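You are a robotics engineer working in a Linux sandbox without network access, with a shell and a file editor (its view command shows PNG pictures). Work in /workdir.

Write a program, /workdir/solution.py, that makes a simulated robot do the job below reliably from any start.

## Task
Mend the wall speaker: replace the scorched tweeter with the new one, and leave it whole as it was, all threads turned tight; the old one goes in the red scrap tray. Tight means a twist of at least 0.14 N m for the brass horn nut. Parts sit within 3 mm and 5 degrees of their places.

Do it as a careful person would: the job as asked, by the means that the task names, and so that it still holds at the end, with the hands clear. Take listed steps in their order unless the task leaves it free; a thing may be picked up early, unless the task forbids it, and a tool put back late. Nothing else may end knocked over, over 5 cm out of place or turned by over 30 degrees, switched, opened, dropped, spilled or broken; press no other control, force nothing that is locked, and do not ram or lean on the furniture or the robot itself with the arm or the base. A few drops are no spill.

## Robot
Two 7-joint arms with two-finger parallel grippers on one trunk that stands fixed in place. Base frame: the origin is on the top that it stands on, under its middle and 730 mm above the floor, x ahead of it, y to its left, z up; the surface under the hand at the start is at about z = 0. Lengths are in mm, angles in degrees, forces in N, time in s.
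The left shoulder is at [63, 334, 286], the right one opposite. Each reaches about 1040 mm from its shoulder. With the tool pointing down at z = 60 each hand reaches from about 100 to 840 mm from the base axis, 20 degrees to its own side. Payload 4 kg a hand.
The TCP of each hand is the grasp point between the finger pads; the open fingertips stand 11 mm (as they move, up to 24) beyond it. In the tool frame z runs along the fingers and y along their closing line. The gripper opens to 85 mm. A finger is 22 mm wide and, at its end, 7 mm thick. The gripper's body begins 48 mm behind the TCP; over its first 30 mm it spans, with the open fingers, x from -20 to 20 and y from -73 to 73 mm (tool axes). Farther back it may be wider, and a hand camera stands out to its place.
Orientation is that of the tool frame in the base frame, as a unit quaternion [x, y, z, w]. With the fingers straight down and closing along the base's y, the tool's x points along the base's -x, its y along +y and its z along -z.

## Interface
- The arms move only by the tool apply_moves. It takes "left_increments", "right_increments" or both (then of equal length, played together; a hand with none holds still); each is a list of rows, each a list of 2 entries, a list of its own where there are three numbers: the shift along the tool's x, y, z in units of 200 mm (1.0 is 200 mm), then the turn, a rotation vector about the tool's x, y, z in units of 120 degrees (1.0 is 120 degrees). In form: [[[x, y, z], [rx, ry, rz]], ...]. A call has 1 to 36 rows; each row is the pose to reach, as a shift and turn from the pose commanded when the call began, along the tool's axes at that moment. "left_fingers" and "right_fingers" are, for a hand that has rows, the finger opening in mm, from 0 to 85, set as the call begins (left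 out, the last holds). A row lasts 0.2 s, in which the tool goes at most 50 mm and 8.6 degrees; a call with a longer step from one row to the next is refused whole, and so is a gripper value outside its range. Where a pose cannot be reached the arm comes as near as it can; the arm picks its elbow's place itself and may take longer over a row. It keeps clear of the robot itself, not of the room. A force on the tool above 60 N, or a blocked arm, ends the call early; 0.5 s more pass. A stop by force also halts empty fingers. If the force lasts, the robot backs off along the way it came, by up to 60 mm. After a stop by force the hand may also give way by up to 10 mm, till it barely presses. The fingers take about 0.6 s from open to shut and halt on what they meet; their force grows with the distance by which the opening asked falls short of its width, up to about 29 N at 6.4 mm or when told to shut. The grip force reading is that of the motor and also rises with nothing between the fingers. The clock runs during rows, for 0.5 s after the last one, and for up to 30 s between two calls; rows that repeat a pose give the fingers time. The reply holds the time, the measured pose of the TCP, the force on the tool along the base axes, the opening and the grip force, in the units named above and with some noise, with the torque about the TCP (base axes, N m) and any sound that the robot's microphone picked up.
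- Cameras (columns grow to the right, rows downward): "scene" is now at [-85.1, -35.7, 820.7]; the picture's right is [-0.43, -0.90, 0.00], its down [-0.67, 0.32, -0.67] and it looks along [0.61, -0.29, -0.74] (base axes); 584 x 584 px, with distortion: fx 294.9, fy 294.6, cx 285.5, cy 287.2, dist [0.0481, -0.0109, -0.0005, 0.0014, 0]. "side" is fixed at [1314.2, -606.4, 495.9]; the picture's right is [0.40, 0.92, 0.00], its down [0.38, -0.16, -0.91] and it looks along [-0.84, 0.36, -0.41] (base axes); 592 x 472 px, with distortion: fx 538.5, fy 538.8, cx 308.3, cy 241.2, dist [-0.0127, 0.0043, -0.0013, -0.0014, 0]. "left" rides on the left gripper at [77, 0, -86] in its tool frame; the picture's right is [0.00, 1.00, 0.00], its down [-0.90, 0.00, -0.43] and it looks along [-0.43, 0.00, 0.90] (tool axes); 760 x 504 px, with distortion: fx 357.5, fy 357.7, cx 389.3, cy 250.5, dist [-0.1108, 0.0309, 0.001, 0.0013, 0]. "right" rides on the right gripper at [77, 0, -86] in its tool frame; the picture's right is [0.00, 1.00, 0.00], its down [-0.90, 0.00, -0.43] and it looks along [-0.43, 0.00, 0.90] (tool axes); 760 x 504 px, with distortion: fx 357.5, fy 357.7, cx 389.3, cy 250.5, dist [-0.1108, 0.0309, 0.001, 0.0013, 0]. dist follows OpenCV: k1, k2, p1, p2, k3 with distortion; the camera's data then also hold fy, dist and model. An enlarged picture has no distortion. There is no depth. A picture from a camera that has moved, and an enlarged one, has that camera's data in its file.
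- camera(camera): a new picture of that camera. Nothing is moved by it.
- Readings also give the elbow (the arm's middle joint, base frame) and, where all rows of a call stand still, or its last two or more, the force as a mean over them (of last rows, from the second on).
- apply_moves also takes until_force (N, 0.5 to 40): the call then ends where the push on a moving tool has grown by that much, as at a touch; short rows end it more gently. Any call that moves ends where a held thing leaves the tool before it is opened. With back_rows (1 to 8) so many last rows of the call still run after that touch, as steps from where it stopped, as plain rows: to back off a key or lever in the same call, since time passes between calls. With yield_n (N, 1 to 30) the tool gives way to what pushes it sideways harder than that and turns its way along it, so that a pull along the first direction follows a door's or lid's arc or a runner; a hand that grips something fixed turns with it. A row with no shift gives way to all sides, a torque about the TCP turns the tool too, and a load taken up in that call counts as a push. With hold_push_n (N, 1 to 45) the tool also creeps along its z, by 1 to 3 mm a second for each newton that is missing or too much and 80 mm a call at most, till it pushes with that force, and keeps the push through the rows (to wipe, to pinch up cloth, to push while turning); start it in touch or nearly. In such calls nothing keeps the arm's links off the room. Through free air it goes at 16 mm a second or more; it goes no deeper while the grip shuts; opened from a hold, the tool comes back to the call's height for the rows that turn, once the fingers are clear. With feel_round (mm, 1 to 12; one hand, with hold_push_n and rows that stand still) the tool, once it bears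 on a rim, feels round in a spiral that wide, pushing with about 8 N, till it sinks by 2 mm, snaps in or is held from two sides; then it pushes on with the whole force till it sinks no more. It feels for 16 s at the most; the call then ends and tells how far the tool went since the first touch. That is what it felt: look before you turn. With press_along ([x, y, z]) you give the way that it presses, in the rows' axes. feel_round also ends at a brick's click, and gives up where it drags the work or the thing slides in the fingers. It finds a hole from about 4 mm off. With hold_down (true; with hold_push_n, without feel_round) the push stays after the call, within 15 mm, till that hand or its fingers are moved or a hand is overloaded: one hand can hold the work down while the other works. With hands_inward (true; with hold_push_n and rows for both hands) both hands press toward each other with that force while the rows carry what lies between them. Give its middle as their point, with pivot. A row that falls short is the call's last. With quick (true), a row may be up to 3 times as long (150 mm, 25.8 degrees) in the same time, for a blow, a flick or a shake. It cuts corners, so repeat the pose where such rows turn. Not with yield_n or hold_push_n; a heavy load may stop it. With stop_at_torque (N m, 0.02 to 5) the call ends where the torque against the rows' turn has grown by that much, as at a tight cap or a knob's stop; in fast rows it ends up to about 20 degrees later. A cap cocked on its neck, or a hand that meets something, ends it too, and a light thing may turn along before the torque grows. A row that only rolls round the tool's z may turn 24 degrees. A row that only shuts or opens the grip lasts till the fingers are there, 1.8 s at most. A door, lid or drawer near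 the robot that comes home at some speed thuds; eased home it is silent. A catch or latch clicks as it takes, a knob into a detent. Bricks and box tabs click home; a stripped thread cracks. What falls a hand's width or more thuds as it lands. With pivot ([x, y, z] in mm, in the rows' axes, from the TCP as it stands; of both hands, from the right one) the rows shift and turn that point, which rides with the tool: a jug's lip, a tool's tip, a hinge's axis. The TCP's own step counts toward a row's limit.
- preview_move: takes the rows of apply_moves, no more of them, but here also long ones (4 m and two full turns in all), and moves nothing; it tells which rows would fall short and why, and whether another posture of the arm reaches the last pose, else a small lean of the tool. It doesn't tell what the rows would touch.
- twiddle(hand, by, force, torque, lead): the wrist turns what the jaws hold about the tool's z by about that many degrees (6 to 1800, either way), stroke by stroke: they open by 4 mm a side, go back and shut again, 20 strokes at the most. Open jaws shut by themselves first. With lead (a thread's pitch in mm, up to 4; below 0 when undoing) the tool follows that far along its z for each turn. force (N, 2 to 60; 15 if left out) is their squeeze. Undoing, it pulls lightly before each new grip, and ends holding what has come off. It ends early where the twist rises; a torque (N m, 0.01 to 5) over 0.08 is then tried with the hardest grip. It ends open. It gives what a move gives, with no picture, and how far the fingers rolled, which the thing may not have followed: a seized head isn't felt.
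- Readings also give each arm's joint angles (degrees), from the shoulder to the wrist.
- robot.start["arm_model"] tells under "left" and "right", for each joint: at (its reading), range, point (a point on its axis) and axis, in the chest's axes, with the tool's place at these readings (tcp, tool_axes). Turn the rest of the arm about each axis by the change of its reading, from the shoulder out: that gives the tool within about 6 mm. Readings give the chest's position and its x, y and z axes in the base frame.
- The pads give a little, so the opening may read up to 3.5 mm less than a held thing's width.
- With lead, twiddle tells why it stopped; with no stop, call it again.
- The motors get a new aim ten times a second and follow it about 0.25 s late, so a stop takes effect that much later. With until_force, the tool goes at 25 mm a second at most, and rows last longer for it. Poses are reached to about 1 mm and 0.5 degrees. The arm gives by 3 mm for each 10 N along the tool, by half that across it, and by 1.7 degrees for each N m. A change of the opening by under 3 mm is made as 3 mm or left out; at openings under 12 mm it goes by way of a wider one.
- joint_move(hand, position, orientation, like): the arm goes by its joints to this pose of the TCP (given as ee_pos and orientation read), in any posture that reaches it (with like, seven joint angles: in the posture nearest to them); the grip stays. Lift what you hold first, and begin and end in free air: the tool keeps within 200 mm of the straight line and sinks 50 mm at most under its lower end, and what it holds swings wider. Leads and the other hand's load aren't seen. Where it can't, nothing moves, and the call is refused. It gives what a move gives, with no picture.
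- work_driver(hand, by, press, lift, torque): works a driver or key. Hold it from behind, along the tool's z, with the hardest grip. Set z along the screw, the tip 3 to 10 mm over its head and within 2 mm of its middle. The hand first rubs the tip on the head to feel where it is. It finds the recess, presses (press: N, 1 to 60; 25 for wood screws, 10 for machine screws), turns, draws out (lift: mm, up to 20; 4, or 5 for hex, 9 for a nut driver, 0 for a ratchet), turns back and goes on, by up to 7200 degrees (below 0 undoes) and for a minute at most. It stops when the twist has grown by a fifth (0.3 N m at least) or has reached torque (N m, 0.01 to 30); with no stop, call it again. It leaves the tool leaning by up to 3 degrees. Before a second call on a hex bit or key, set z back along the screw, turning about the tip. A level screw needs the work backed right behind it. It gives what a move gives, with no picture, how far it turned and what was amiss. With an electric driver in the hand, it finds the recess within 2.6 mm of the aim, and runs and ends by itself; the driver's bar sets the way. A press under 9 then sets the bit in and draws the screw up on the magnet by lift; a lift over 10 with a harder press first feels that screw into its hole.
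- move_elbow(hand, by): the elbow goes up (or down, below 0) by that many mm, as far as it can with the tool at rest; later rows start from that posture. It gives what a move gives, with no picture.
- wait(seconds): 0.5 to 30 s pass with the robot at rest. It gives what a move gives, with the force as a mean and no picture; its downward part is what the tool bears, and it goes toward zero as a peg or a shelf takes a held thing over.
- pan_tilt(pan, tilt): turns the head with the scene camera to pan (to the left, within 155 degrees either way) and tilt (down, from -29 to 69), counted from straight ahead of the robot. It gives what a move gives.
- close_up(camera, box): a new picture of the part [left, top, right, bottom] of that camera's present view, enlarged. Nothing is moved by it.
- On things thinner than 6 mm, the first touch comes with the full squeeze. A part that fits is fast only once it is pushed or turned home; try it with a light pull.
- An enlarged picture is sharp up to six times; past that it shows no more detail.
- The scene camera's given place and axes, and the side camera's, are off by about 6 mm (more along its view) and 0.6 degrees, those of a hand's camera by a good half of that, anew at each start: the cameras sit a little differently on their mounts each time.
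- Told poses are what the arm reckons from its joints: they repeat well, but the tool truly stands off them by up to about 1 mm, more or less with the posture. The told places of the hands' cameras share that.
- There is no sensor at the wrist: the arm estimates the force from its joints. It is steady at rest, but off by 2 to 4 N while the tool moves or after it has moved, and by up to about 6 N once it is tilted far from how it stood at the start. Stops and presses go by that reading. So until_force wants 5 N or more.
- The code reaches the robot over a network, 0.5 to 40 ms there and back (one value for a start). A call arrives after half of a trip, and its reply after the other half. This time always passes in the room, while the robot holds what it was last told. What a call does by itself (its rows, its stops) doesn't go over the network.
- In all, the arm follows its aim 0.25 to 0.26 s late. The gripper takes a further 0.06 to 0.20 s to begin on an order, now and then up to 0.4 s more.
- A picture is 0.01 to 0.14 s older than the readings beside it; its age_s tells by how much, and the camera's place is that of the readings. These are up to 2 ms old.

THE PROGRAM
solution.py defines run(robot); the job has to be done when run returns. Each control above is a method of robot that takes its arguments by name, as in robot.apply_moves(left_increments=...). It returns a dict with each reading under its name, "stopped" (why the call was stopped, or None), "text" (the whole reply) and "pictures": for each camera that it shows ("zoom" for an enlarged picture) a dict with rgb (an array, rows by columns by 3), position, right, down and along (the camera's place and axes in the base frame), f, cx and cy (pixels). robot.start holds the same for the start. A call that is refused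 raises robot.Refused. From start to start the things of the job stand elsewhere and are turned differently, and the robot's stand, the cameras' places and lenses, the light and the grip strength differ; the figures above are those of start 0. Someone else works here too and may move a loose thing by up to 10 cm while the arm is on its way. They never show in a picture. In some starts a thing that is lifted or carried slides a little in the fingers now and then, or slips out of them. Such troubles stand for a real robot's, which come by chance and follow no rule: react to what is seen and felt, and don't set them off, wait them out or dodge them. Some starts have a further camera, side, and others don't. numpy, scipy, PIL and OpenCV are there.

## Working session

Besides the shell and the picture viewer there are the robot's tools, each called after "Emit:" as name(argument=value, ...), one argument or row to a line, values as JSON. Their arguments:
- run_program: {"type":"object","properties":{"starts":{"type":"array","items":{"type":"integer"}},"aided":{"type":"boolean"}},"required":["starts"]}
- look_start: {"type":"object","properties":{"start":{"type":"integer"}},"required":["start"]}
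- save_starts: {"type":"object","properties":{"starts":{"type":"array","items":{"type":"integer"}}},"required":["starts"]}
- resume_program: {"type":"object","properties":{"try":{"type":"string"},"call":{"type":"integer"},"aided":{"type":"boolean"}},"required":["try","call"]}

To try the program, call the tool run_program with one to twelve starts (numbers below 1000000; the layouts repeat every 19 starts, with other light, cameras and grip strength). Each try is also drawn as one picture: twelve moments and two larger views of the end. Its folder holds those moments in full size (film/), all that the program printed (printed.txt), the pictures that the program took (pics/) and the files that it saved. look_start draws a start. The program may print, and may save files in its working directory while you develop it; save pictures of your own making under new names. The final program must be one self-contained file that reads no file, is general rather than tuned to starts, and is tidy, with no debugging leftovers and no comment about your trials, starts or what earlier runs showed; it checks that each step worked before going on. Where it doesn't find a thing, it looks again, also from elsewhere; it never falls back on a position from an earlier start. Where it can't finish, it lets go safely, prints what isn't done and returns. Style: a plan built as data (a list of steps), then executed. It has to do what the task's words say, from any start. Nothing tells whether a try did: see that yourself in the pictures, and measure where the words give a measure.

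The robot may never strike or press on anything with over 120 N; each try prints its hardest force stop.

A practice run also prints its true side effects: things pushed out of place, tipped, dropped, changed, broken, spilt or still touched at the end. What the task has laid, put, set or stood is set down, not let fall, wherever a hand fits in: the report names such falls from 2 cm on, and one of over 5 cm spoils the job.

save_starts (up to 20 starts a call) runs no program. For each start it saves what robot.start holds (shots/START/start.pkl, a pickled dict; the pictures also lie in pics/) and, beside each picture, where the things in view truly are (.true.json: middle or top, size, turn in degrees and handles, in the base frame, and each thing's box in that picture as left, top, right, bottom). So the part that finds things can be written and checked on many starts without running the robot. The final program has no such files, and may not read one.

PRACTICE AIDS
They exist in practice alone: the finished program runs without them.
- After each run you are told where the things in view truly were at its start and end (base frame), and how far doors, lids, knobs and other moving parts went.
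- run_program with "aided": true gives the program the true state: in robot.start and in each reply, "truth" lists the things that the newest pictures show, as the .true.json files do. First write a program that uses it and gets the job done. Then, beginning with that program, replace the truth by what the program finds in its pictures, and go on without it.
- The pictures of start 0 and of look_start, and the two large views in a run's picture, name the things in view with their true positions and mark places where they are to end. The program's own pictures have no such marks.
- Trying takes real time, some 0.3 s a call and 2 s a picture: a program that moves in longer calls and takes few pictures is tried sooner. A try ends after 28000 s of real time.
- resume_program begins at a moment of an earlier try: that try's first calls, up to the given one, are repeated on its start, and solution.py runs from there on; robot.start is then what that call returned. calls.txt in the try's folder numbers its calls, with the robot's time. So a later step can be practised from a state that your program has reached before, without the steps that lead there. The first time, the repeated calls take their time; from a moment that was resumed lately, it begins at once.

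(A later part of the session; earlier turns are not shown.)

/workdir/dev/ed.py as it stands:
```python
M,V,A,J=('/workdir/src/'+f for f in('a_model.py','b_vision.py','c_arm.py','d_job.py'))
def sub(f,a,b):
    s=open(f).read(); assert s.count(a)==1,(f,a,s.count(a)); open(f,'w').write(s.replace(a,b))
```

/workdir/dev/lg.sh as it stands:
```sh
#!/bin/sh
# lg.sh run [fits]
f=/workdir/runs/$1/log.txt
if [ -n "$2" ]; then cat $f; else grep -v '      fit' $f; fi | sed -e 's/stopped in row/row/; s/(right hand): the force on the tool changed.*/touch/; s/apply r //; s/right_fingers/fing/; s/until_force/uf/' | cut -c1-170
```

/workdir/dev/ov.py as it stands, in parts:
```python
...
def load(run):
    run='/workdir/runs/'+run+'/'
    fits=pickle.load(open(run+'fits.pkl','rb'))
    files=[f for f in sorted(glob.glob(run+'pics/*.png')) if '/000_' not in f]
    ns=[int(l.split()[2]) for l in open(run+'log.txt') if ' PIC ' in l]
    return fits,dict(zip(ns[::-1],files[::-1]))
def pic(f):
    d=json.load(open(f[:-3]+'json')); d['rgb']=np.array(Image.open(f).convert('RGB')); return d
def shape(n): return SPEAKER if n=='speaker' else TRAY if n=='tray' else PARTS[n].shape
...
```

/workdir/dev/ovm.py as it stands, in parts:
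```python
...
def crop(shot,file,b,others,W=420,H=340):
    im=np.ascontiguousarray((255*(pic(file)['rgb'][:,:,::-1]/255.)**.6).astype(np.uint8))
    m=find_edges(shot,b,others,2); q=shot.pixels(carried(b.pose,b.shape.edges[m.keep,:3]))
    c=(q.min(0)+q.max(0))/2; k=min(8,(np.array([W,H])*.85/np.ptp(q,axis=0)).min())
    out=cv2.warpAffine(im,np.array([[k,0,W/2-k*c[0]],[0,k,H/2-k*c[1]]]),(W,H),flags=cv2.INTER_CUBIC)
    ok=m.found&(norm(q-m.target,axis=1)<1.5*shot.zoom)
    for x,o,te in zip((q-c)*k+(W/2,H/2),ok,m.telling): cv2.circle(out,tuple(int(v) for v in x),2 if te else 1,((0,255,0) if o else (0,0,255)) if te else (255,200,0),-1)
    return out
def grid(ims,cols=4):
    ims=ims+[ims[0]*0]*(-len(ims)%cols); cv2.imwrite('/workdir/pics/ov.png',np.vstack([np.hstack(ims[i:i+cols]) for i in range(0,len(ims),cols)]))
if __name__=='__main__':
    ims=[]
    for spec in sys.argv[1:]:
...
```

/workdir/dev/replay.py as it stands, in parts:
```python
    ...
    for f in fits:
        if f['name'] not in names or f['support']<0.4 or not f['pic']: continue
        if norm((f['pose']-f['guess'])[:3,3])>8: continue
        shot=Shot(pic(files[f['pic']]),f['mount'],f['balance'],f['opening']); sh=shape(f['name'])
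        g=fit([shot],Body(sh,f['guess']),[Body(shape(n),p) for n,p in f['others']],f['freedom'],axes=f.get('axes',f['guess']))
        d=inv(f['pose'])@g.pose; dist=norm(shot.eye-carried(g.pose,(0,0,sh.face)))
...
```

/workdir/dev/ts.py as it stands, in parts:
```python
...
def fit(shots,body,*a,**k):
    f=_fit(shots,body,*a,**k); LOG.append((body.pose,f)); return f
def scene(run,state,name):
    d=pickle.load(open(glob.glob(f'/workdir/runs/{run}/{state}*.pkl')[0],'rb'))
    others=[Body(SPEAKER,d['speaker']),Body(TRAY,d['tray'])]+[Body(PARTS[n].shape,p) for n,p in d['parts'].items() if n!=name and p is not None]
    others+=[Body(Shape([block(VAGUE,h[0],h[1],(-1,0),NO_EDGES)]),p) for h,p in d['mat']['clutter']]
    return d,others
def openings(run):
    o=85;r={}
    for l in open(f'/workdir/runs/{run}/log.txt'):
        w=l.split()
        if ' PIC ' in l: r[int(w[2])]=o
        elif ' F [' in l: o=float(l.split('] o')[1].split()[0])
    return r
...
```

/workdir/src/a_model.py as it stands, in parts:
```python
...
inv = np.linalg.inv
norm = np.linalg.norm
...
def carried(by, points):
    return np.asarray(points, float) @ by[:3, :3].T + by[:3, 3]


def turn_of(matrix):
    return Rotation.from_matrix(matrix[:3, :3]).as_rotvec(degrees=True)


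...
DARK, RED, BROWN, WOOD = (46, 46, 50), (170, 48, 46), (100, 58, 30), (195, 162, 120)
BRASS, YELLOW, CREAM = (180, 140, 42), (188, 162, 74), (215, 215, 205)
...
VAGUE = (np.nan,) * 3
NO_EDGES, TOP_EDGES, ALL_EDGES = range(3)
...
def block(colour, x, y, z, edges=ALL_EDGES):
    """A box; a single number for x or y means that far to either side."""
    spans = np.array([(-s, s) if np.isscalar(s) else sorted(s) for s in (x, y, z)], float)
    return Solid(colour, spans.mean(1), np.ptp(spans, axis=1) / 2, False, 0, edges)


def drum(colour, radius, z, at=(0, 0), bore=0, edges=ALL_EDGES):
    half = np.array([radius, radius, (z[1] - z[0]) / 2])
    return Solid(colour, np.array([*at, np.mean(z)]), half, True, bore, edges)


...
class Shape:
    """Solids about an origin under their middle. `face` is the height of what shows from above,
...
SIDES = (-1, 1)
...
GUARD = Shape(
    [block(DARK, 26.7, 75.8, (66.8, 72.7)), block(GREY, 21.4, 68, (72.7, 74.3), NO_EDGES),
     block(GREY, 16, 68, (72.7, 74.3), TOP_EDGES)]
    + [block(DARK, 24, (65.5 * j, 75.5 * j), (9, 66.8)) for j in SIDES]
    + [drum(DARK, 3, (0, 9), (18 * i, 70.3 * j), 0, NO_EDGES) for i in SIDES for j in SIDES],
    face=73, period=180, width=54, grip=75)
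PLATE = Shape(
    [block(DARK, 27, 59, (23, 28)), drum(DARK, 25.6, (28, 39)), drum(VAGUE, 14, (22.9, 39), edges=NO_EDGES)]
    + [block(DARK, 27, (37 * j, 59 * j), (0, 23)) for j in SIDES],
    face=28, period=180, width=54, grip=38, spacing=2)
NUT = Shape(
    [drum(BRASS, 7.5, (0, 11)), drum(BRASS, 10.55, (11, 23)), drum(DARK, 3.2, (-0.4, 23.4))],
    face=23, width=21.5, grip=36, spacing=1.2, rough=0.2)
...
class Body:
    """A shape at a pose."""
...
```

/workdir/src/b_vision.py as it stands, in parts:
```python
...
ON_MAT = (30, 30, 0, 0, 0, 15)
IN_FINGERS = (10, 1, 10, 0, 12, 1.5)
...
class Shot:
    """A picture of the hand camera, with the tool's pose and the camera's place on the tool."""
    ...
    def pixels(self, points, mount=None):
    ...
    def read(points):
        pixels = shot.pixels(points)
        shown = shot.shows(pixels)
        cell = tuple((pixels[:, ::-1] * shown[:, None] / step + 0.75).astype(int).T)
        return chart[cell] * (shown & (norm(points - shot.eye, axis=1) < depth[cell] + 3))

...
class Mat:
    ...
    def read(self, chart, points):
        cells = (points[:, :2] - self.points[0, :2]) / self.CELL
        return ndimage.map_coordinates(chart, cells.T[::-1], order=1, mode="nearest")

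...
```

```bash
cd /workdir && python - <<'X'
exec(open('dev/ed.py').read())
sub(M,'''    [drum(BRASS, 7.5, (0, 11)), drum(BRASS, 10.55, (11, 23)), drum(DARK, 3.2, (-0.4, 23.4))],''','''    [drum(BRASS, 6.85, (0, 11.5)), drum(BRASS, 10.7, (11.5, 23)), drum(DARK, 3.2, (-0.4, 23.4))],''')
sub(M,"block(DARK, 27, 59, (23, 28))","block(DARK, 27, 58.8, (23, 28))")
sub(M,"block(DARK, 27, (37 * j, 59 * j), (0, 23))","block(DARK, 27, (37 * j, 58.8 * j), (0, 23))")
sub(M,"block(DARK, 26.7, 75.8, (66.8, 72.7))","block(DARK, 26.5, 75.7, (66.8, 72.8))")
sub(M,"(65.5 * j, 75.5 * j), (9, 66.8)","(65.5 * j, 74.5 * j), (9, 66.8)")
X
cat > dev/ovs.py <<'X'
# ovs.py run:state:name:pics : overlay at the pose in the saved state
exec(open('/workdir/dev/ts.py').read().split("if __name__=='__main__':\n    a=sys")[0])
exec(open('/workdir/dev/ovm.py').read().split('\n',3)[3].split("if __name__=='__main__'")[0])
ims=[]
for spec in sys.argv[1:]:
    run,state,name,ns=spec.split(':'); name=name.replace('_',' '); fits,files=load(run); d,others=scene(run,state,name); op=openings(run)
    for n in map(int,ns.split(',')):
        shot=Shot(pic(files[n]),d['arm']['mount'],d['arm']['balance'],op[n]); b=Body(shape(name),d['parts'][name])
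        b.pose=fit([shot],b,others,ON_MAT,(3,2)).pose
        ims.append(crop(shot,files[n],b,others,560,450))
grid(ims,3)
X
python dev/ovs.py 027_start14:rec_13_c359:horn_plate:94,97 027_start14:rec_10_c252:horn_plate:61 027_start9:rec_13_c326:horn_plate:86 027_start4:rec_06_c154:guard:35,38
```

```text
(no output)
```

View /workdir/pics/ov.png

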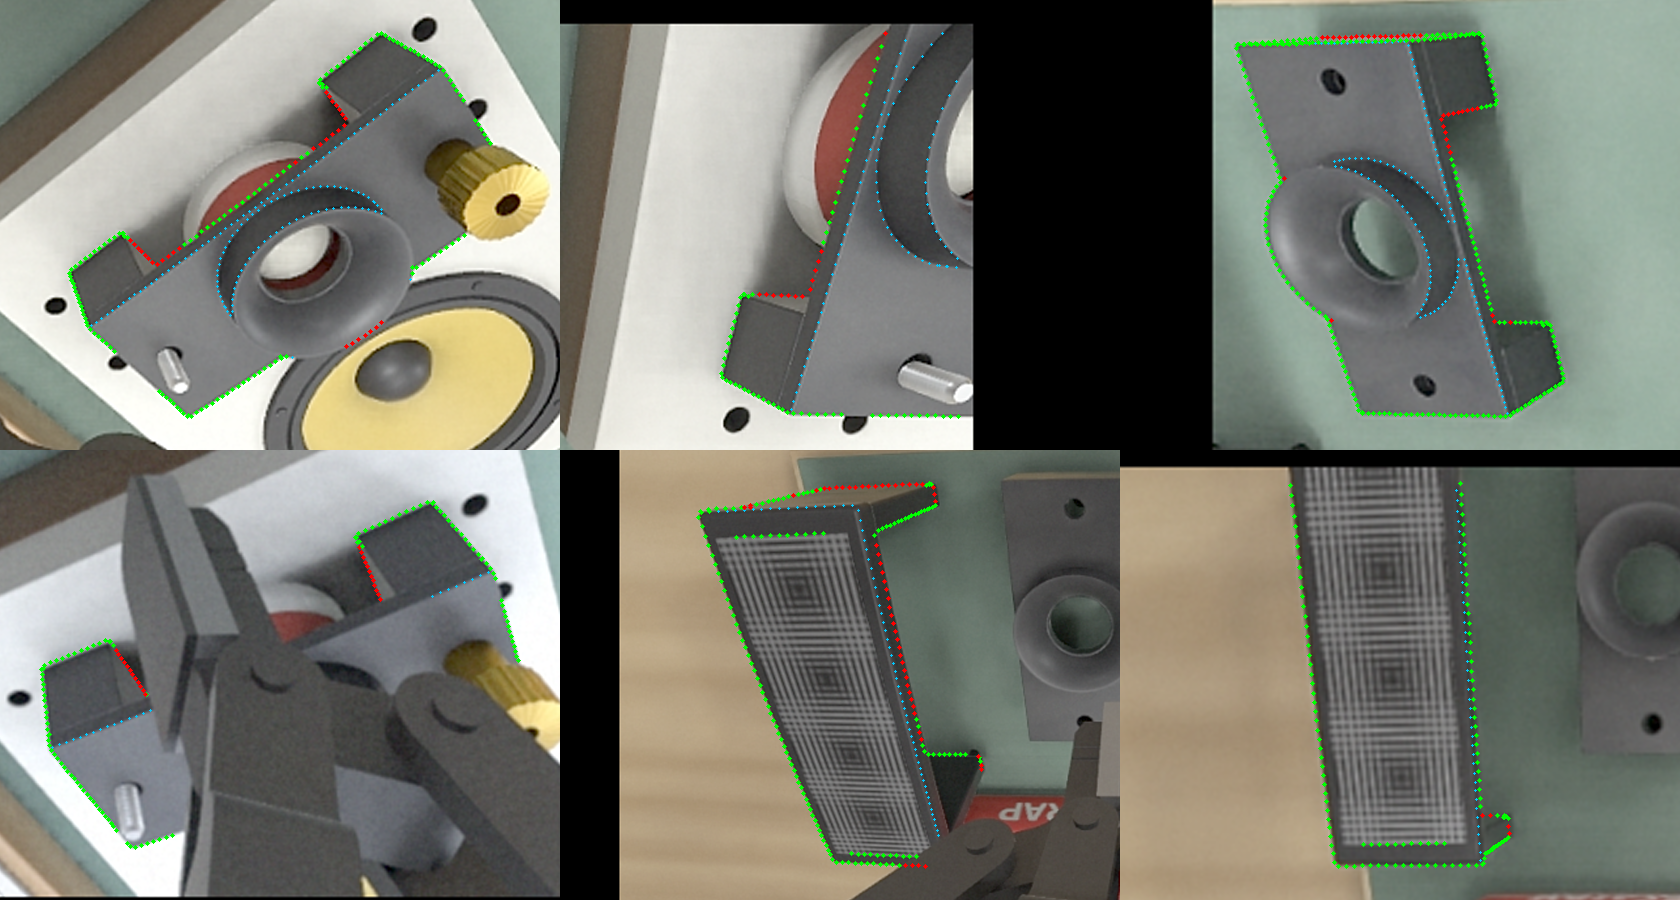

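```bash
cd /workdir && python - <<'X'
exec(open('dev/ed.py').read())
sub(M,"[block(DARK, 27, (37 * j, 58.8 * j), (0, 23)) for j in SIDES]","[block(DARK, (21 * i, 27 * i), (37 * j, 58.8 * j), (0, 23)) for i in SIDES for j in SIDES]")
sub(M,"face=28, period=180, width=54, grip=38, spacing=2)","face=28, period=180, width=54, grip=38, spacing=2, rough=0.1)")
sub(M,"face=73, period=180, width=54, grip=75)","face=73, period=180, width=54, grip=75, rough=0.25)")
X
python dev/ovs.py 027_start14:rec_13_c359:horn_plate:94,97 027_start14:rec_10_c252:horn_plate:61; python dev/replay.py guard,horn_plate,first_nut 027_start1 027_start7 027_start11 027_start16 027_start17
```

```text
('first nut', (1, 10, 10, 12, 0, 1.5), 'near') 26 old 0.44/0.90 new 0.31/0.90 d [-0.03  0.08 -0.31] [ 0.64  2.28  8.47 19.2 ] seen 0.13
('first nut', (3, 0.3, 10, 10, 10, 5), 'far') 12 old 0.92/0.93 new 0.83/0.92 d [-0.02  0.65 -1.38] [0.1  0.93 1.88 1.91] seen 0.43
('first nut', (3, 3, 0, 0, 0, 1), 'near') 22 old 0.64/0.91 new 0.68/0.89 d [ 0.01 -0.03  0.  ] [0.21 0.3  0.   0.  ] seen 0.21
('first nut', (30, 30, 0, 0, 0, 15), 'far') 26 old 0.75/0.89 new 0.79/0.90 d [ 0.05 -0.1  -0.  ] [0.37 0.34 0.   0.  ] seen 0.34
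('first nut', (30, 30, 0, 0, 0, 15), 'near') 14 old 0.81/1.00 new 0.84/0.96 d [-0.01 -0.05 -0.  ] [0.15 0.2  0.   0.  ] seen 0.40
('guard', (1, 10, 10, 12, 0, 1.5), 'near') 12 old 0.44/0.84 new 0.36/0.84 d [ 0.32 -0.34 -0.19] [ 2.97  3.27  9.51 11.59] seen 0.08
('guard', (3, 0.3, 10, 10, 10, 5), 'far') 4 old 0.98/0.98 new 0.98/0.99 d [ 0.01 -0.11  0.95] [0.03 0.13 1.06 0.8 ] seen 0.22
('guard', (3, 3, 0, 0, 0, 1), 'near') 9 old 0.56/0.79 new 0.71/0.90 d [-0.03 -0.14  0.  ] [0.25 0.26 0.   0.  ] seen 0.16
('guard', (30, 30, 0, 0, 0, 15), 'far') 13 old 0.50/0.94 new 0.45/0.99 d [ 0.   -0.14  0.  ] [0.23 0.6  0.   0.  ] seen 0.12
('guard', (30, 30, 0, 0, 0, 15), 'near') 10 old 0.43/0.84 new 0.76/0.97 d [ 0.08 -0.12  0.  ] [0.18 0.34 0.   0.  ] seen 0.19
('horn plate', (1, 10, 10, 12, 0, 1.5), 'near') 10 old 0.82/0.99 new 0.45/0.77 d [-0.   -0.07  0.91] [0.08 0.23 3.14 3.91] seen 0.08
('horn plate', (3, 0.3, 10, 10, 10, 5), 'far') 5 old 0.99/1.00 new 0.96/0.97 d [-0.    0.18 -0.13] [0.01 0.22 0.17 0.25] seen 0.24
('horn plate', (3, 3, 0, 0, 0, 1), 'near') 10 old 0.81/0.99 new 0.72/0.79 d [-0.02  0.11 -0.  ] [0.09 0.28 0.   0.  ] seen 0.13
('horn plate', (30, 30, 0, 0, 0, 15), 'far') 13 old 0.88/0.94 new 0.79/0.88 d [-0.01  0.09 -0.  ] [0.02 0.18 0.   0.  ] seen 0.18
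('horn plate', (30, 30, 0, 0, 0, 15), 'near') 7 old 0.90/0.92 new 0.80/0.86 d [ 0.    0.09 -0.  ] [0.02 0.33 0.   0.  ] seen 0.18
```

View /workdir/pics/ov.png

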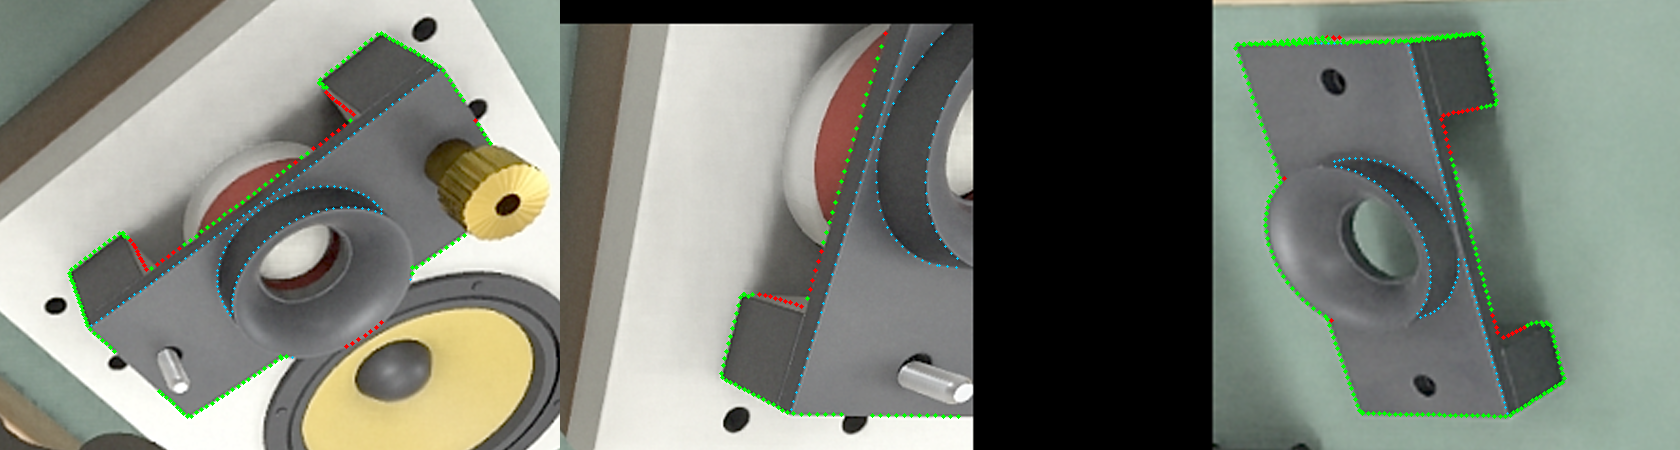

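```bash
cd /workdir && python - <<'X'
exec(open('/workdir/dev/ov.py').read().split("if __name__")[0])
ims=[]
for run,n,box in (('027_start7',34,(290,40,490,140)),('027_start7',66,(290,40,490,140)),('027_start14',61,(0,20,150,180)),('027_start14',94,(460,290,600,400))):
    fits,files=load(run); im=(255*(pic(files[n])['rgb'][:,:,::-1]/255.)**.5).astype(np.uint8)
    if n in(34,66):
        f=[f for f in fits if f['pic']==n and f['name']=='horn plate'][0]; s=Shot(pic(files[n]),f['mount'],f['balance'],f['opening']); p=s.pixels(Body(PLATE,f['pose']).points); t=int(p[:,1].min()); box=(290,t-25,490,t+75)
    c=im[box[1]:box[3],box[0]:box[2]]; k=min(600/c.shape[1],400/c.shape[0]); c=cv2.resize(c,None,fx=k,fy=k,interpolation=cv2.INTER_CUBIC); o=np.zeros((400,600,3),np.uint8); o[:c.shape[0],:c.shape[1]]=c[:400,:600]; ims.append(o)
cv2.imwrite('pics/ov.png',np.vstack([np.hstack(ims[:2]),np.hstack(ims[2:])]))
X
```

```text
(no output)
```

View /workdir/pics/ov.png

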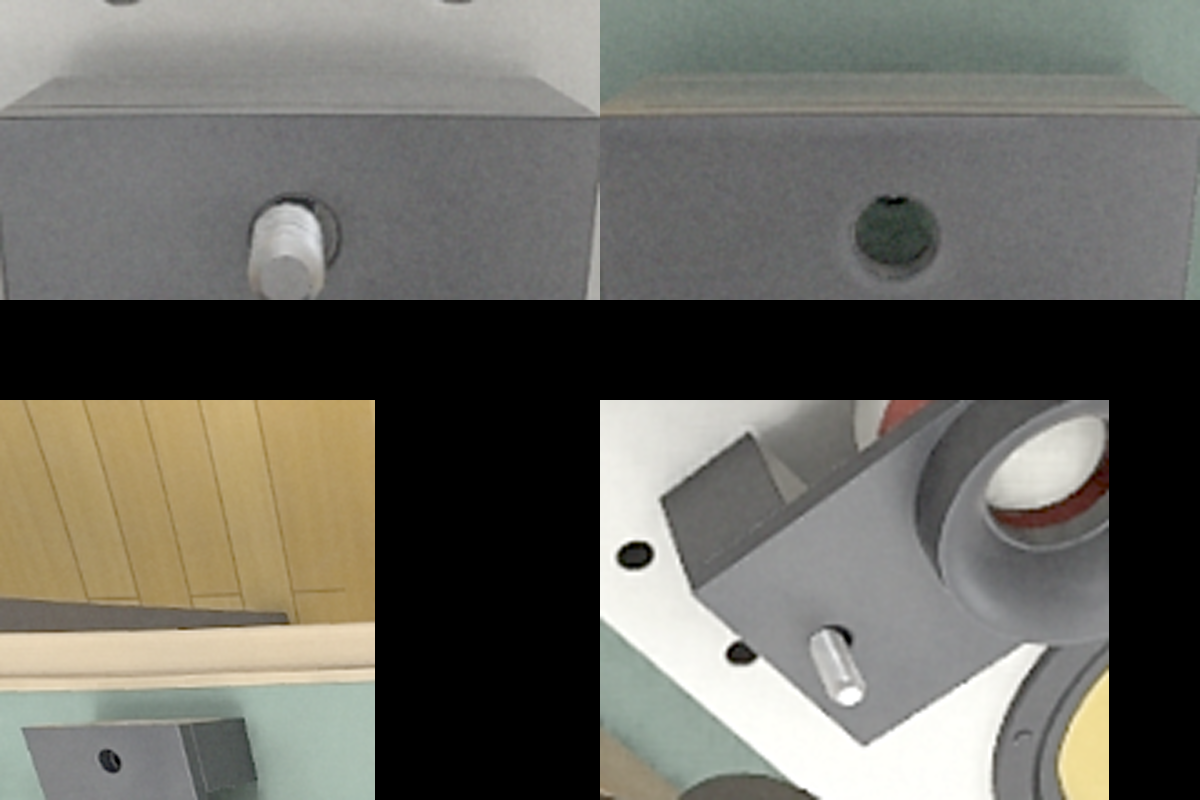

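```bash
cd /workdir && python - <<'X'
exec(open('dev/ed.py').read())
sub(M,"[block(DARK, (21 * i, 27 * i), (37 * j, 58.8 * j), (0, 23)) for i in SIDES for j in SIDES]","""[block(DARK, 27, (37 * j, 58.8 * j), (0, 23), NO_EDGES) for j in SIDES]
    + [block(DARK, (26 * i, 27 * i), (37 * j, 58.8 * j), (0, 23)) for i in SIDES for j in SIDES]""")
X
python dev/replay.py horn_plate 027_start1 027_start7 027_start11 027_start16 027_start17 027_start8 027_start9 027_start15 027_start2
```

```text
('horn plate', (1, 10, 10, 12, 0, 1.5), 'near') 20 old 0.82/0.99 new 0.52/0.82 d [-0.02 -0.15  0.82] [0.58 0.38 3.21 3.87] seen 0.09
('horn plate', (3, 0.3, 10, 10, 10, 5), 'far') 9 old 0.99/1.00 new 0.99/1.00 d [-0.    0.12 -0.01] [0.01 0.17 0.07 0.23] seen 0.23
('horn plate', (3, 3, 0, 0, 0, 1), 'near') 18 old 0.81/0.99 new 0.78/0.85 d [-0.02 -0.01 -0.  ] [0.09 0.47 0.   0.  ] seen 0.12
('horn plate', (30, 30, 0, 0, 0, 15), 'far') 21 old 0.88/0.94 new 0.83/0.87 d [-0.01  0.09 -0.  ] [0.04 0.16 0.   0.  ] seen 0.18
('horn plate', (30, 30, 0, 0, 0, 15), 'near') 15 old 0.90/0.95 new 0.80/0.87 d [-0.01  0.01 -0.  ] [0.01 0.25 0.   0.  ] seen 0.17
```

```bash
cd /workdir && python - <<'X'
exec(open('/workdir/dev/ovm.py').read().split("if __name__=='__main__'")[0])
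np.set_printoptions(suppress=True,precision=2)
R=[]
for s in (1,7,11,16,17,8,9,15,2):
    fits,files=load('027_start%d'%s)
    for f in fits:
        if f['name']=='horn plate' and f['freedom'][0]==1 and f['support']>.4:
            shot=Shot(pic(files[f['pic']]),f['mount'],f['balance'],f['opening']); o=[Body(shape(n),p) for n,p in f['others']]
            g=fit([shot],Body(PLATE,f['guess']),o,IN_FINGERS,(14,9,5,3,2,2),axes=shot.tool); d=inv(f['pose'])@g.pose
            print(s,f['pic'],'%.2f %.2f'%(f['support'],g.support),carried(d,(0,0,28))-(0,0,28),turn_of(d),end=' | '); R.append((g.support,len(R),crop(shot,files[f['pic']],Body(PLATE,g.pose),o,420,500)))
grid([r[2] for r in sorted(R)[:4]])
X
```

```text
1 34 0.99 0.61 [ 0.11 -0.21  2.26] [ 2.69  0.01 -0.17] | 1 75 0.82 0.83 [-0.01 -0.12  0.19] [ 0.   -0.    0.01] | 7 34 0.99 0.51 [-0.08 -0.23  2.14] [ 2.46 -0.    0.06] | 7 67 0.87 0.77 [-0.01 -0.14  0.02] [ 0.22  0.   -0.01] | 11 34 0.95 0.52 [-0.78 -0.49  3.42] [3.92 0.   0.86] | 11 67 0.82 0.81 [-0.05  0.12 -0.05] [ 0.11 -0.   -0.02] | 16 34 1.00 0.92 [-0.02 -0.25  0.77] [ 0.73 -0.    0.02] | 16 67 0.99 0.97 [ 0.   -0.22  0.23] [ 0.01 -0.   -0.  ] | 17 34 0.99 0.50 [ 0.04 -0.23  3.2 ] [ 3.88 -0.01 -0.02] | 17 67 0.99 0.97 [-0.01 -0.24  0.28] [ 0.01  0.   -0.01] | 8 34 0.99 0.90 [-0.06 -0.05  0.27] [ 0.54 -0.    0.08] | 8 35 0.94 0.93 [ 0.01 -0.13  0.07] [ 0.15 -0.   -0.02] | 8 67 0.89 0.81 [-0.02 -0.12 -0.01] [ 0.23 -0.   -0.01] | 9 34 1.00 0.81 [-0.2  -0.39  1.1 ] [ 0.99 -0.    0.31] | 9 67 0.86 0.82 [-0.   -0.25  0.3 ] [-0.04  0.    0.05] | 9 69 1.00 0.97 [ 0.04 -0.25  0.69] [ 0.54  0.   -0.06] | 15 34 1.00 0.65 [ 0.5  -0.23  2.15] [ 2.46 -0.01 -0.55] | 15 67 0.89 0.83 [-0.02  0.15  0.01] [ 0.02 -0.   -0.02] | 2 34 0.99 0.61 [-0.57 -0.12  2.17] [2.44 0.   0.65]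 | 2 67 0.98 0.89 [-0.01 -0.18  0.18] [0.05 0.   0.02] | 
```

View /workdir/pics/ov.png

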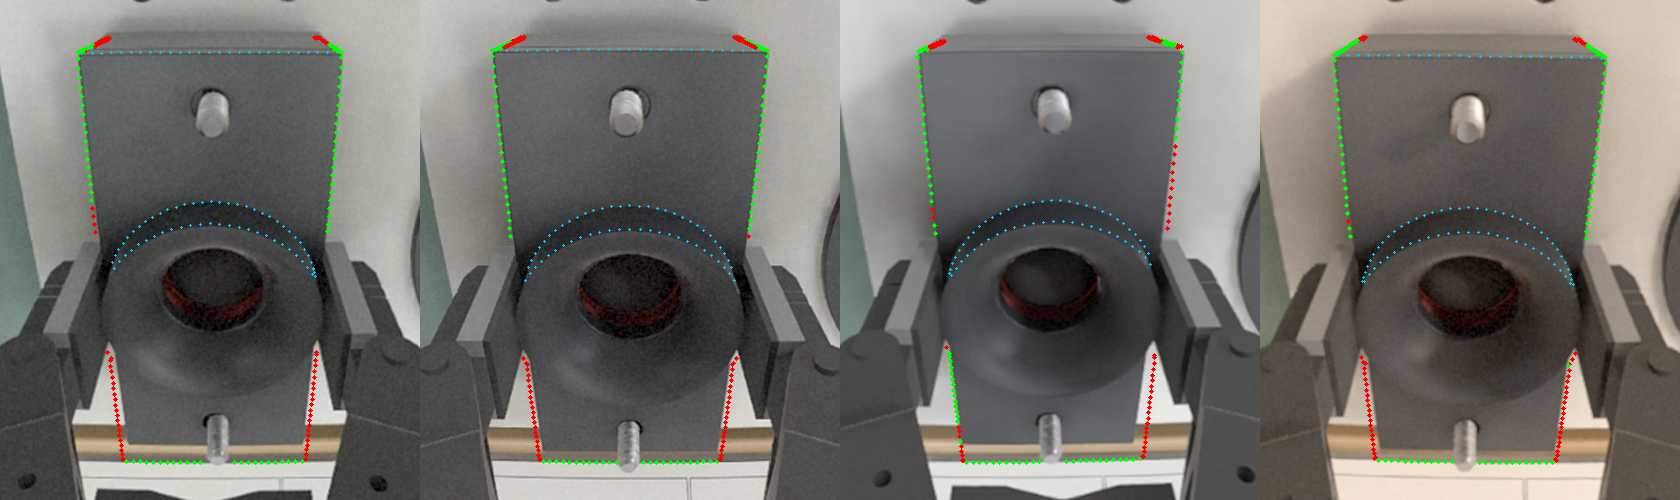

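```bash
cd /workdir && python - <<'X'
exec(open('dev/ed.py').read())
f='dev/replay.py'
sub(f,"    fits,files=load(run)\n","    fits,files=load(run); cl=[Body(Shape([block(VAGUE,h[0],h[1],(-1,0),NO_EDGES)]),p) for h,p in pickle.load(open(glob.glob(f'/workdir/runs/{run}/state_02*')[0],'rb'))['mat']['clutter']]\n")
sub(f,"for n,p in f['others']],","for n,p in f['others']]+cl*(f['freedom']!=ON_MAT),")
sub(f,"f['support']<0.4","f['support']<0.56")
X
python dev/replay.py horn_plate,guard,first_nut,second_nut 027_start1 027_start7 027_start11 027_start16 027_start17 027_start8 027_start9 027_start15 027_start2
```

```text
('first nut', (1, 10, 10, 12, 0, 1.5), 'near') 42 old 0.69/0.91 new 0.75/0.90 d [-0.01 -0.04  0.06] [0.05 0.42 0.54 2.42] seen 0.21
('first nut', (3, 0.3, 10, 10, 10, 5), 'far') 19 old 0.92/0.93 new 0.83/0.92 d [-0.02  0.64 -1.34] [0.1  0.93 1.88 2.04] seen 0.43
('first nut', (3, 3, 0, 0, 0, 1), 'near') 38 old 0.64/0.89 new 0.68/0.90 d [ 0.   -0.02  0.  ] [0.21 0.3  0.   0.  ] seen 0.21
('first nut', (30, 30, 0, 0, 0, 15), 'far') 52 old 0.57/0.86 new 0.54/0.88 d [ 0.01 -0.12 -0.  ] [0.37 0.34 0.   0.  ] seen 0.29
('first nut', (30, 30, 0, 0, 0, 15), 'near') 30 old 0.81/0.98 new 0.84/0.96 d [-0.01 -0.05 -0.  ] [0.15 0.2  0.   0.  ] seen 0.38
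('guard', (1, 10, 10, 12, 0, 1.5), 'near') 18 old 0.60/0.93 new 0.65/0.98 d [ 0.06 -0.07  0.6 ] [0.49 0.09 5.26 1.98] seen 0.11
('guard', (3, 0.3, 10, 10, 10, 5), 'far') 7 old 0.97/0.98 new 0.98/1.00 d [ 0.   -0.1   1.13] [0.09 0.15 1.75 1.18] seen 0.17
('guard', (3, 3, 0, 0, 0, 1), 'near') 16 old 0.56/0.97 new 0.71/0.98 d [-0.01 -0.11  0.  ] [0.26 0.28 0.   0.  ] seen 0.11
('guard', (30, 30, 0, 0, 0, 15), 'far') 18 old 0.72/0.98 new 0.89/0.99 d [ 0.01 -0.1   0.  ] [0.03 0.24 0.   0.  ] seen 0.22
('guard', (30, 30, 0, 0, 0, 15), 'near') 14 old 0.71/0.97 new 0.76/0.98 d [ 0.05 -0.11  0.  ] [0.1  0.34 0.   0.  ] seen 0.19
('horn plate', (1, 10, 10, 12, 0, 1.5), 'near') 20 old 0.82/0.99 new 0.77/0.97 d [-0.01 -0.01  0.09] [0.05 0.34 0.3  0.23] seen 0.09
('horn plate', (3, 0.3, 10, 10, 10, 5), 'far') 9 old 0.99/1.00 new 0.99/1.00 d [-0.    0.12 -0.01] [0.01 0.17 0.07 0.23] seen 0.23
('horn plate', (3, 3, 0, 0, 0, 1), 'near') 18 old 0.81/0.99 new 0.80/0.96 d [-0.02 -0.02 -0.  ] [0.1  0.47 0.   0.  ] seen 0.11
('horn plate', (30, 30, 0, 0, 0, 15), 'far') 21 old 0.88/0.94 new 0.83/0.87 d [-0.01  0.09 -0.  ] [0.04 0.16 0.   0.  ] seen 0.18
('horn plate', (30, 30, 0, 0, 0, 15), 'near') 15 old 0.90/0.95 new 0.80/0.87 d [-0.01  0.01 -0.  ] [0.01 0.25 0.   0.  ] seen 0.17
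```

```bash
cd /workdir && python - <<'X'
import json,glob
for f in sorted(glob.glob('shots/2/pics/*scene*.true.json')):
    d=json.load(open(f))
    for t in (d if isinstance(d,list) else d.get('things',d)):
        print(str(t)[:230])
X
sh dev/lg.sh 027_start2 | sed -n 1,52p | cut -c1-100 | grep -v PIC
```

```text
{'name': 'new tweeter', 'centre': [910.0, -657.0, 29.0], 'size': [52.0, 52.0, 38.0], 'yaw': 5.0, 'tilt': 0, 'foot_top_z': [10.0, 48.0], 'box': [339, 250, 350, 259]}
{'name': 'tweeter spacer ring', 'centre': [615.0, -406.0, 88.0], 'size': [52.0, 52.0, 11.0], 'yaw': 135.0, 'tilt': 0, 'foot_top_z': [82.0, 93.0]}
{'name': 'horn plate', 'centre': [615.0, -406.0, 90.0], 'size': [54.0, 118.0, 39.0], 'yaw': 135.0, 'tilt': 0, 'foot_top_z': [70.0, 109.0], 'box': [306, 287, 338, 306]}
{'name': 'brass horn nut', 'centre': [649.0, -372.0, 110.0], 'size': [22.0, 22.0, 23.0], 'yaw': 135.0, 'tilt': 0, 'foot_top_z': [98.0, 121.0]}
{'name': 'brass horn nut', 'centre': [581.0, -440.0, 110.0], 'size': [22.0, 22.0, 23.0], 'yaw': 135.0, 'tilt': 0, 'foot_top_z': [98.0, 121.0]}
{'name': 'tweeter guard', 'centre': [615.0, -406.0, 98.0], 'size': [54.0, 152.0, 73.0], 'yaw': 135.0, 'tilt': 0, 'foot_top_z': [61.0, 134.0], 'box': [303, 276, 345, 308]}
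{'name': 'scorched tweeter', 'centre': [615.0, -406.0, 73.0], 'size': [52.0, 52.0, 38.0], 'yaw': 135.0, 'tilt': 0, 'foot_top_z': [54.0, 92.0], 'box': [316, 292, 328, 302]}
{'name': 'horn scrap', 'top': [408.0, -271.0, 14.0], 'size': [114.0, 94.0], 'yaw': 135.0}
{'name': 'red scrap tray', 'centre': [408.0, -271.0, 25.0], 'size': [120.0, 100.0, 30.0], 'yaw': 135.0, 'tilt': 0, 'foot_top_z': [10.0, 40.0], 'box': [289, 335, 328, 375]}
{'name': 'speaker leaflet', 'centre': [466.0, -595.0, 173.0], 'size': [420.0, 193.0, 265.0], 'yaw': 135.0, 'tilt': 0, 'foot_top_z': [40.0, 305.0], 'box': [341, 237, 430, 374]}
{'name': 'repair work board', 'centre': [581.0, -479.0, 20.0], 'size': [760.0, 530.0, 40.0], 'yaw': 135.0, 'tilt': 0, 'foot_top_z': [0.0, 40.0], 'box': [234, 247, 424, 425]}
=== step 0 call 0
> clear_the_way
  c1 t3 [273.6 -369.1 318.6 y179.5 t0.0 0.0] o85.2 F [1.2, -0.9, -0.1] q3 48 q7 134 {'yield_n': 3}  
  c2 t4 [274.1 -369.2 410.2 y179.1 t0.2 0.3] o85.2 F [0.7, -0.9, -0.1] q3 43 q7 137   
  c3 t15 apply l [430.2 230.9 366.0 y-179.9 t-0.1 -0.0] o85.2 F [-0.1, 0.4, -0.4] q3 -4 q7 164 {'uf'
=== step 1 call 3
> survey
  c4 t22 joint r [650.7 -363.4 388.2 y-3.2 t4.9 0.1] o85.2 F [0.7, -0.4, 0.1] q3 2 q7 0   
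  c5 t24 [650.6 -363.3 388.6 y-3.2 t4.9 0.1] o85.2 F [0.5, -0.4, 0.0] q3 2 q7 0 {'fing': 85.0}  
  c7 t29 [-19.5 -0.2 289.7 y-90.0 t0.1 -0.2] o85.2 F [1.9, -1.2, 0.4] q3 -7 q7 52   
  c9 t32 [20.5 0.2 209.6 y-25.0 t0.2 0.1] o85.2 F [0.6, 0.2, -0.1] q3 -24 q7 106   
  c11 t33 [20.5 0.2 209.7 y-25.0 t0.2 0.1] o85.2 F [0.5, 0.4, 0.1] q3 -24 q7 106   
  c12 t41 joint r [-50.2 -0.0 209.7 y-179.8 t-0.0 -0.1] o85.2 F [-0.3, -0.2, 0.0] q3 1 q7 -32   
  c13 t42 [-50.2 -0.0 209.9 y-179.8 t-0.0 -0.1] o85.2 F [0.0, -0.2, 0.2] q3 1 q7 -32   
  c15 t48 joint r [-0.5 0.3 210.1 y90.0 t0.0 -0.1] o85.2 F [1.0, -2.0, 0.0] q3 1 q7 -126   
  c16 t49 [-0.5 0.3 210.0 y90.0 t0.0 -0.1] o85.2 F [1.2, -1.9, 0.0] q3 1 q7 -126   
  c18 t50 [-0.3 0.2 210.0 y90.0 t0.0 -0.1] o85.2 F [1.1, -1.9, 0.0] q3 1 q7 -126   
  c19 t60 joint r [-20.4 -0.2 209.8 y-90.2 t-0.1 0.1] o85.2 F [1.1, -1.3, -0.4] q3 -1 q7 53   
  c20 t61 [-20.4 -0.2 210.0 y-90.2 t-0.1 0.2] o85.2 F [1.0, -1.4, -0.4] q3 -1 q7 53   
     mount [-2.45 -0.86  5.72] balance [1.   0.99 1.01] speaker [ 614.04 -405.42   10.  ] bias [-0.9
=== step 2 call 21
> bring_near new tweeter
> best_grasp new tweeter
      (344.9438843881098, 40, 76)
> lay_aside new tweeter
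> approach new tweeter
> best_grasp new tweeter
      (344.9438843881098, 40, 76)
  c22 t66 [-23.7 1.4 209.9 y-89.9 t-0.1 0.2] o85.2 F [0.9, -1.3, -0.5] q3 -1 q7 53   
  c23 t69 joint r [-325.0 4.0 209.8 y-149.9 t39.7 -0.1] o85.2 F [2.5, 0.0, -0.1] q3 -5 q7 11   
  c24 t70 [-324.2 4.0 116.5 y-149.8 t40.2 -0.0] o76.0 F [2.1, 0.6, -0.8] q3 -6 q7 13 {'fing': 76.0} 
  c26 t72 [-362.2 -17.3 64.0 y-149.8 t40.2 -0.0] o76.0 F [2.4, 0.0, -1.0] q3 -5 q7 12   
  c28 t73 [-363.0 -17.9 62.8 y-149.8 t40.2 -0.0] o76.0 F [2.1, 0.2, 0.0] q3 -5 q7 12   
  c29 t76 [-380.1 -28.3 39.4 y-149.8 t40.2 -0.0] o76.0 F [1.4, -0.1, -0.3] q3 -4 q7 12 {'uf': 6}  
> close_on new tweeter
  c31 t78 [-380.2 -27.7 40.1 y-149.8 t40.2 -0.0] o51.6 F [1.7, 1.1, 0.7] q3 -4 q7 12 {'fing': 0.0}  
> note_grip
     grip [-14.49   0.05  27.25] lean 40.2 seen [-14.45   0.09  26.89]
  c33 t80 [-380.2 -27.5 51.2 y-149.8 t40.1 -0.0] o51.6 F [2.7, 0.6, -1.2] q3 -4 q7 12 {'uf': 25}  
> free_spot new tweeter
      [74.4 -143.5 10.0 y-90.0 t0.0 0.0]
> put
```

View /workdir/start0/pics/000_side.png

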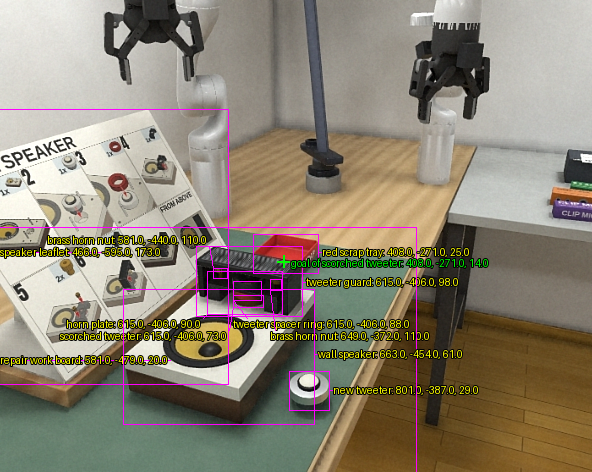

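```bash
cd /workdir && python - <<'X'
import glob,pickle,numpy as np
for d in sorted(glob.glob('runs/0[12]*_start*')):
    try: fits=pickle.load(open(d+'/fits.pkl','rb'))
    except Exception: continue
    last={}; out=[]
    for f in fits:
        if f['freedom'][0]==30 and f['support']>.72 and f['freedom'][2]==0:
            p=f['pose'][:3,3]; n=f['name']
            if n in last and np.linalg.norm(p-last[n][0])>6: out.append((n,last[n][1],f['pic'],int(np.linalg.norm(p-last[n][0]))))
            last[n]=(p,f['pic'])
        elif f['freedom'][0] in(1,3): last.pop(f['name'],None)
    out=[o for o in out if o[1]!=o[2]]
    if out: print(d,out)
X
```

```text
runs/019_start12 [('new tweeter', 7, 8, 92)]
runs/020_start10 [('new tweeter', 7, 8, 60)]
runs/020_start9 [('new tweeter', 7, 8, 57)]
runs/027_start1 [('spacer ring', 57, 58, 55), ('first nut', 30, 79, 211)]
runs/027_start11 [('first nut', 30, 71, 206)]
runs/027_start14 [('first nut', 30, 83, 206)]
runs/027_start15 [('first nut', 30, 71, 205)]
runs/027_start16 [('first nut', 30, 71, 208)]
runs/027_start17 [('first nut', 30, 71, 204)]
runs/027_start18 [('spacer ring', 57, 58, 57), ('first nut', 30, 84, 205)]
runs/027_start2 [('first nut', 30, 71, 206)]
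runs/027_start7 [('first nut', 30, 71, 181)]
runs/027_start8 [('first nut', 30, 71, 205)]
runs/027_start9 [('first nut', 30, 71, 183)]
```

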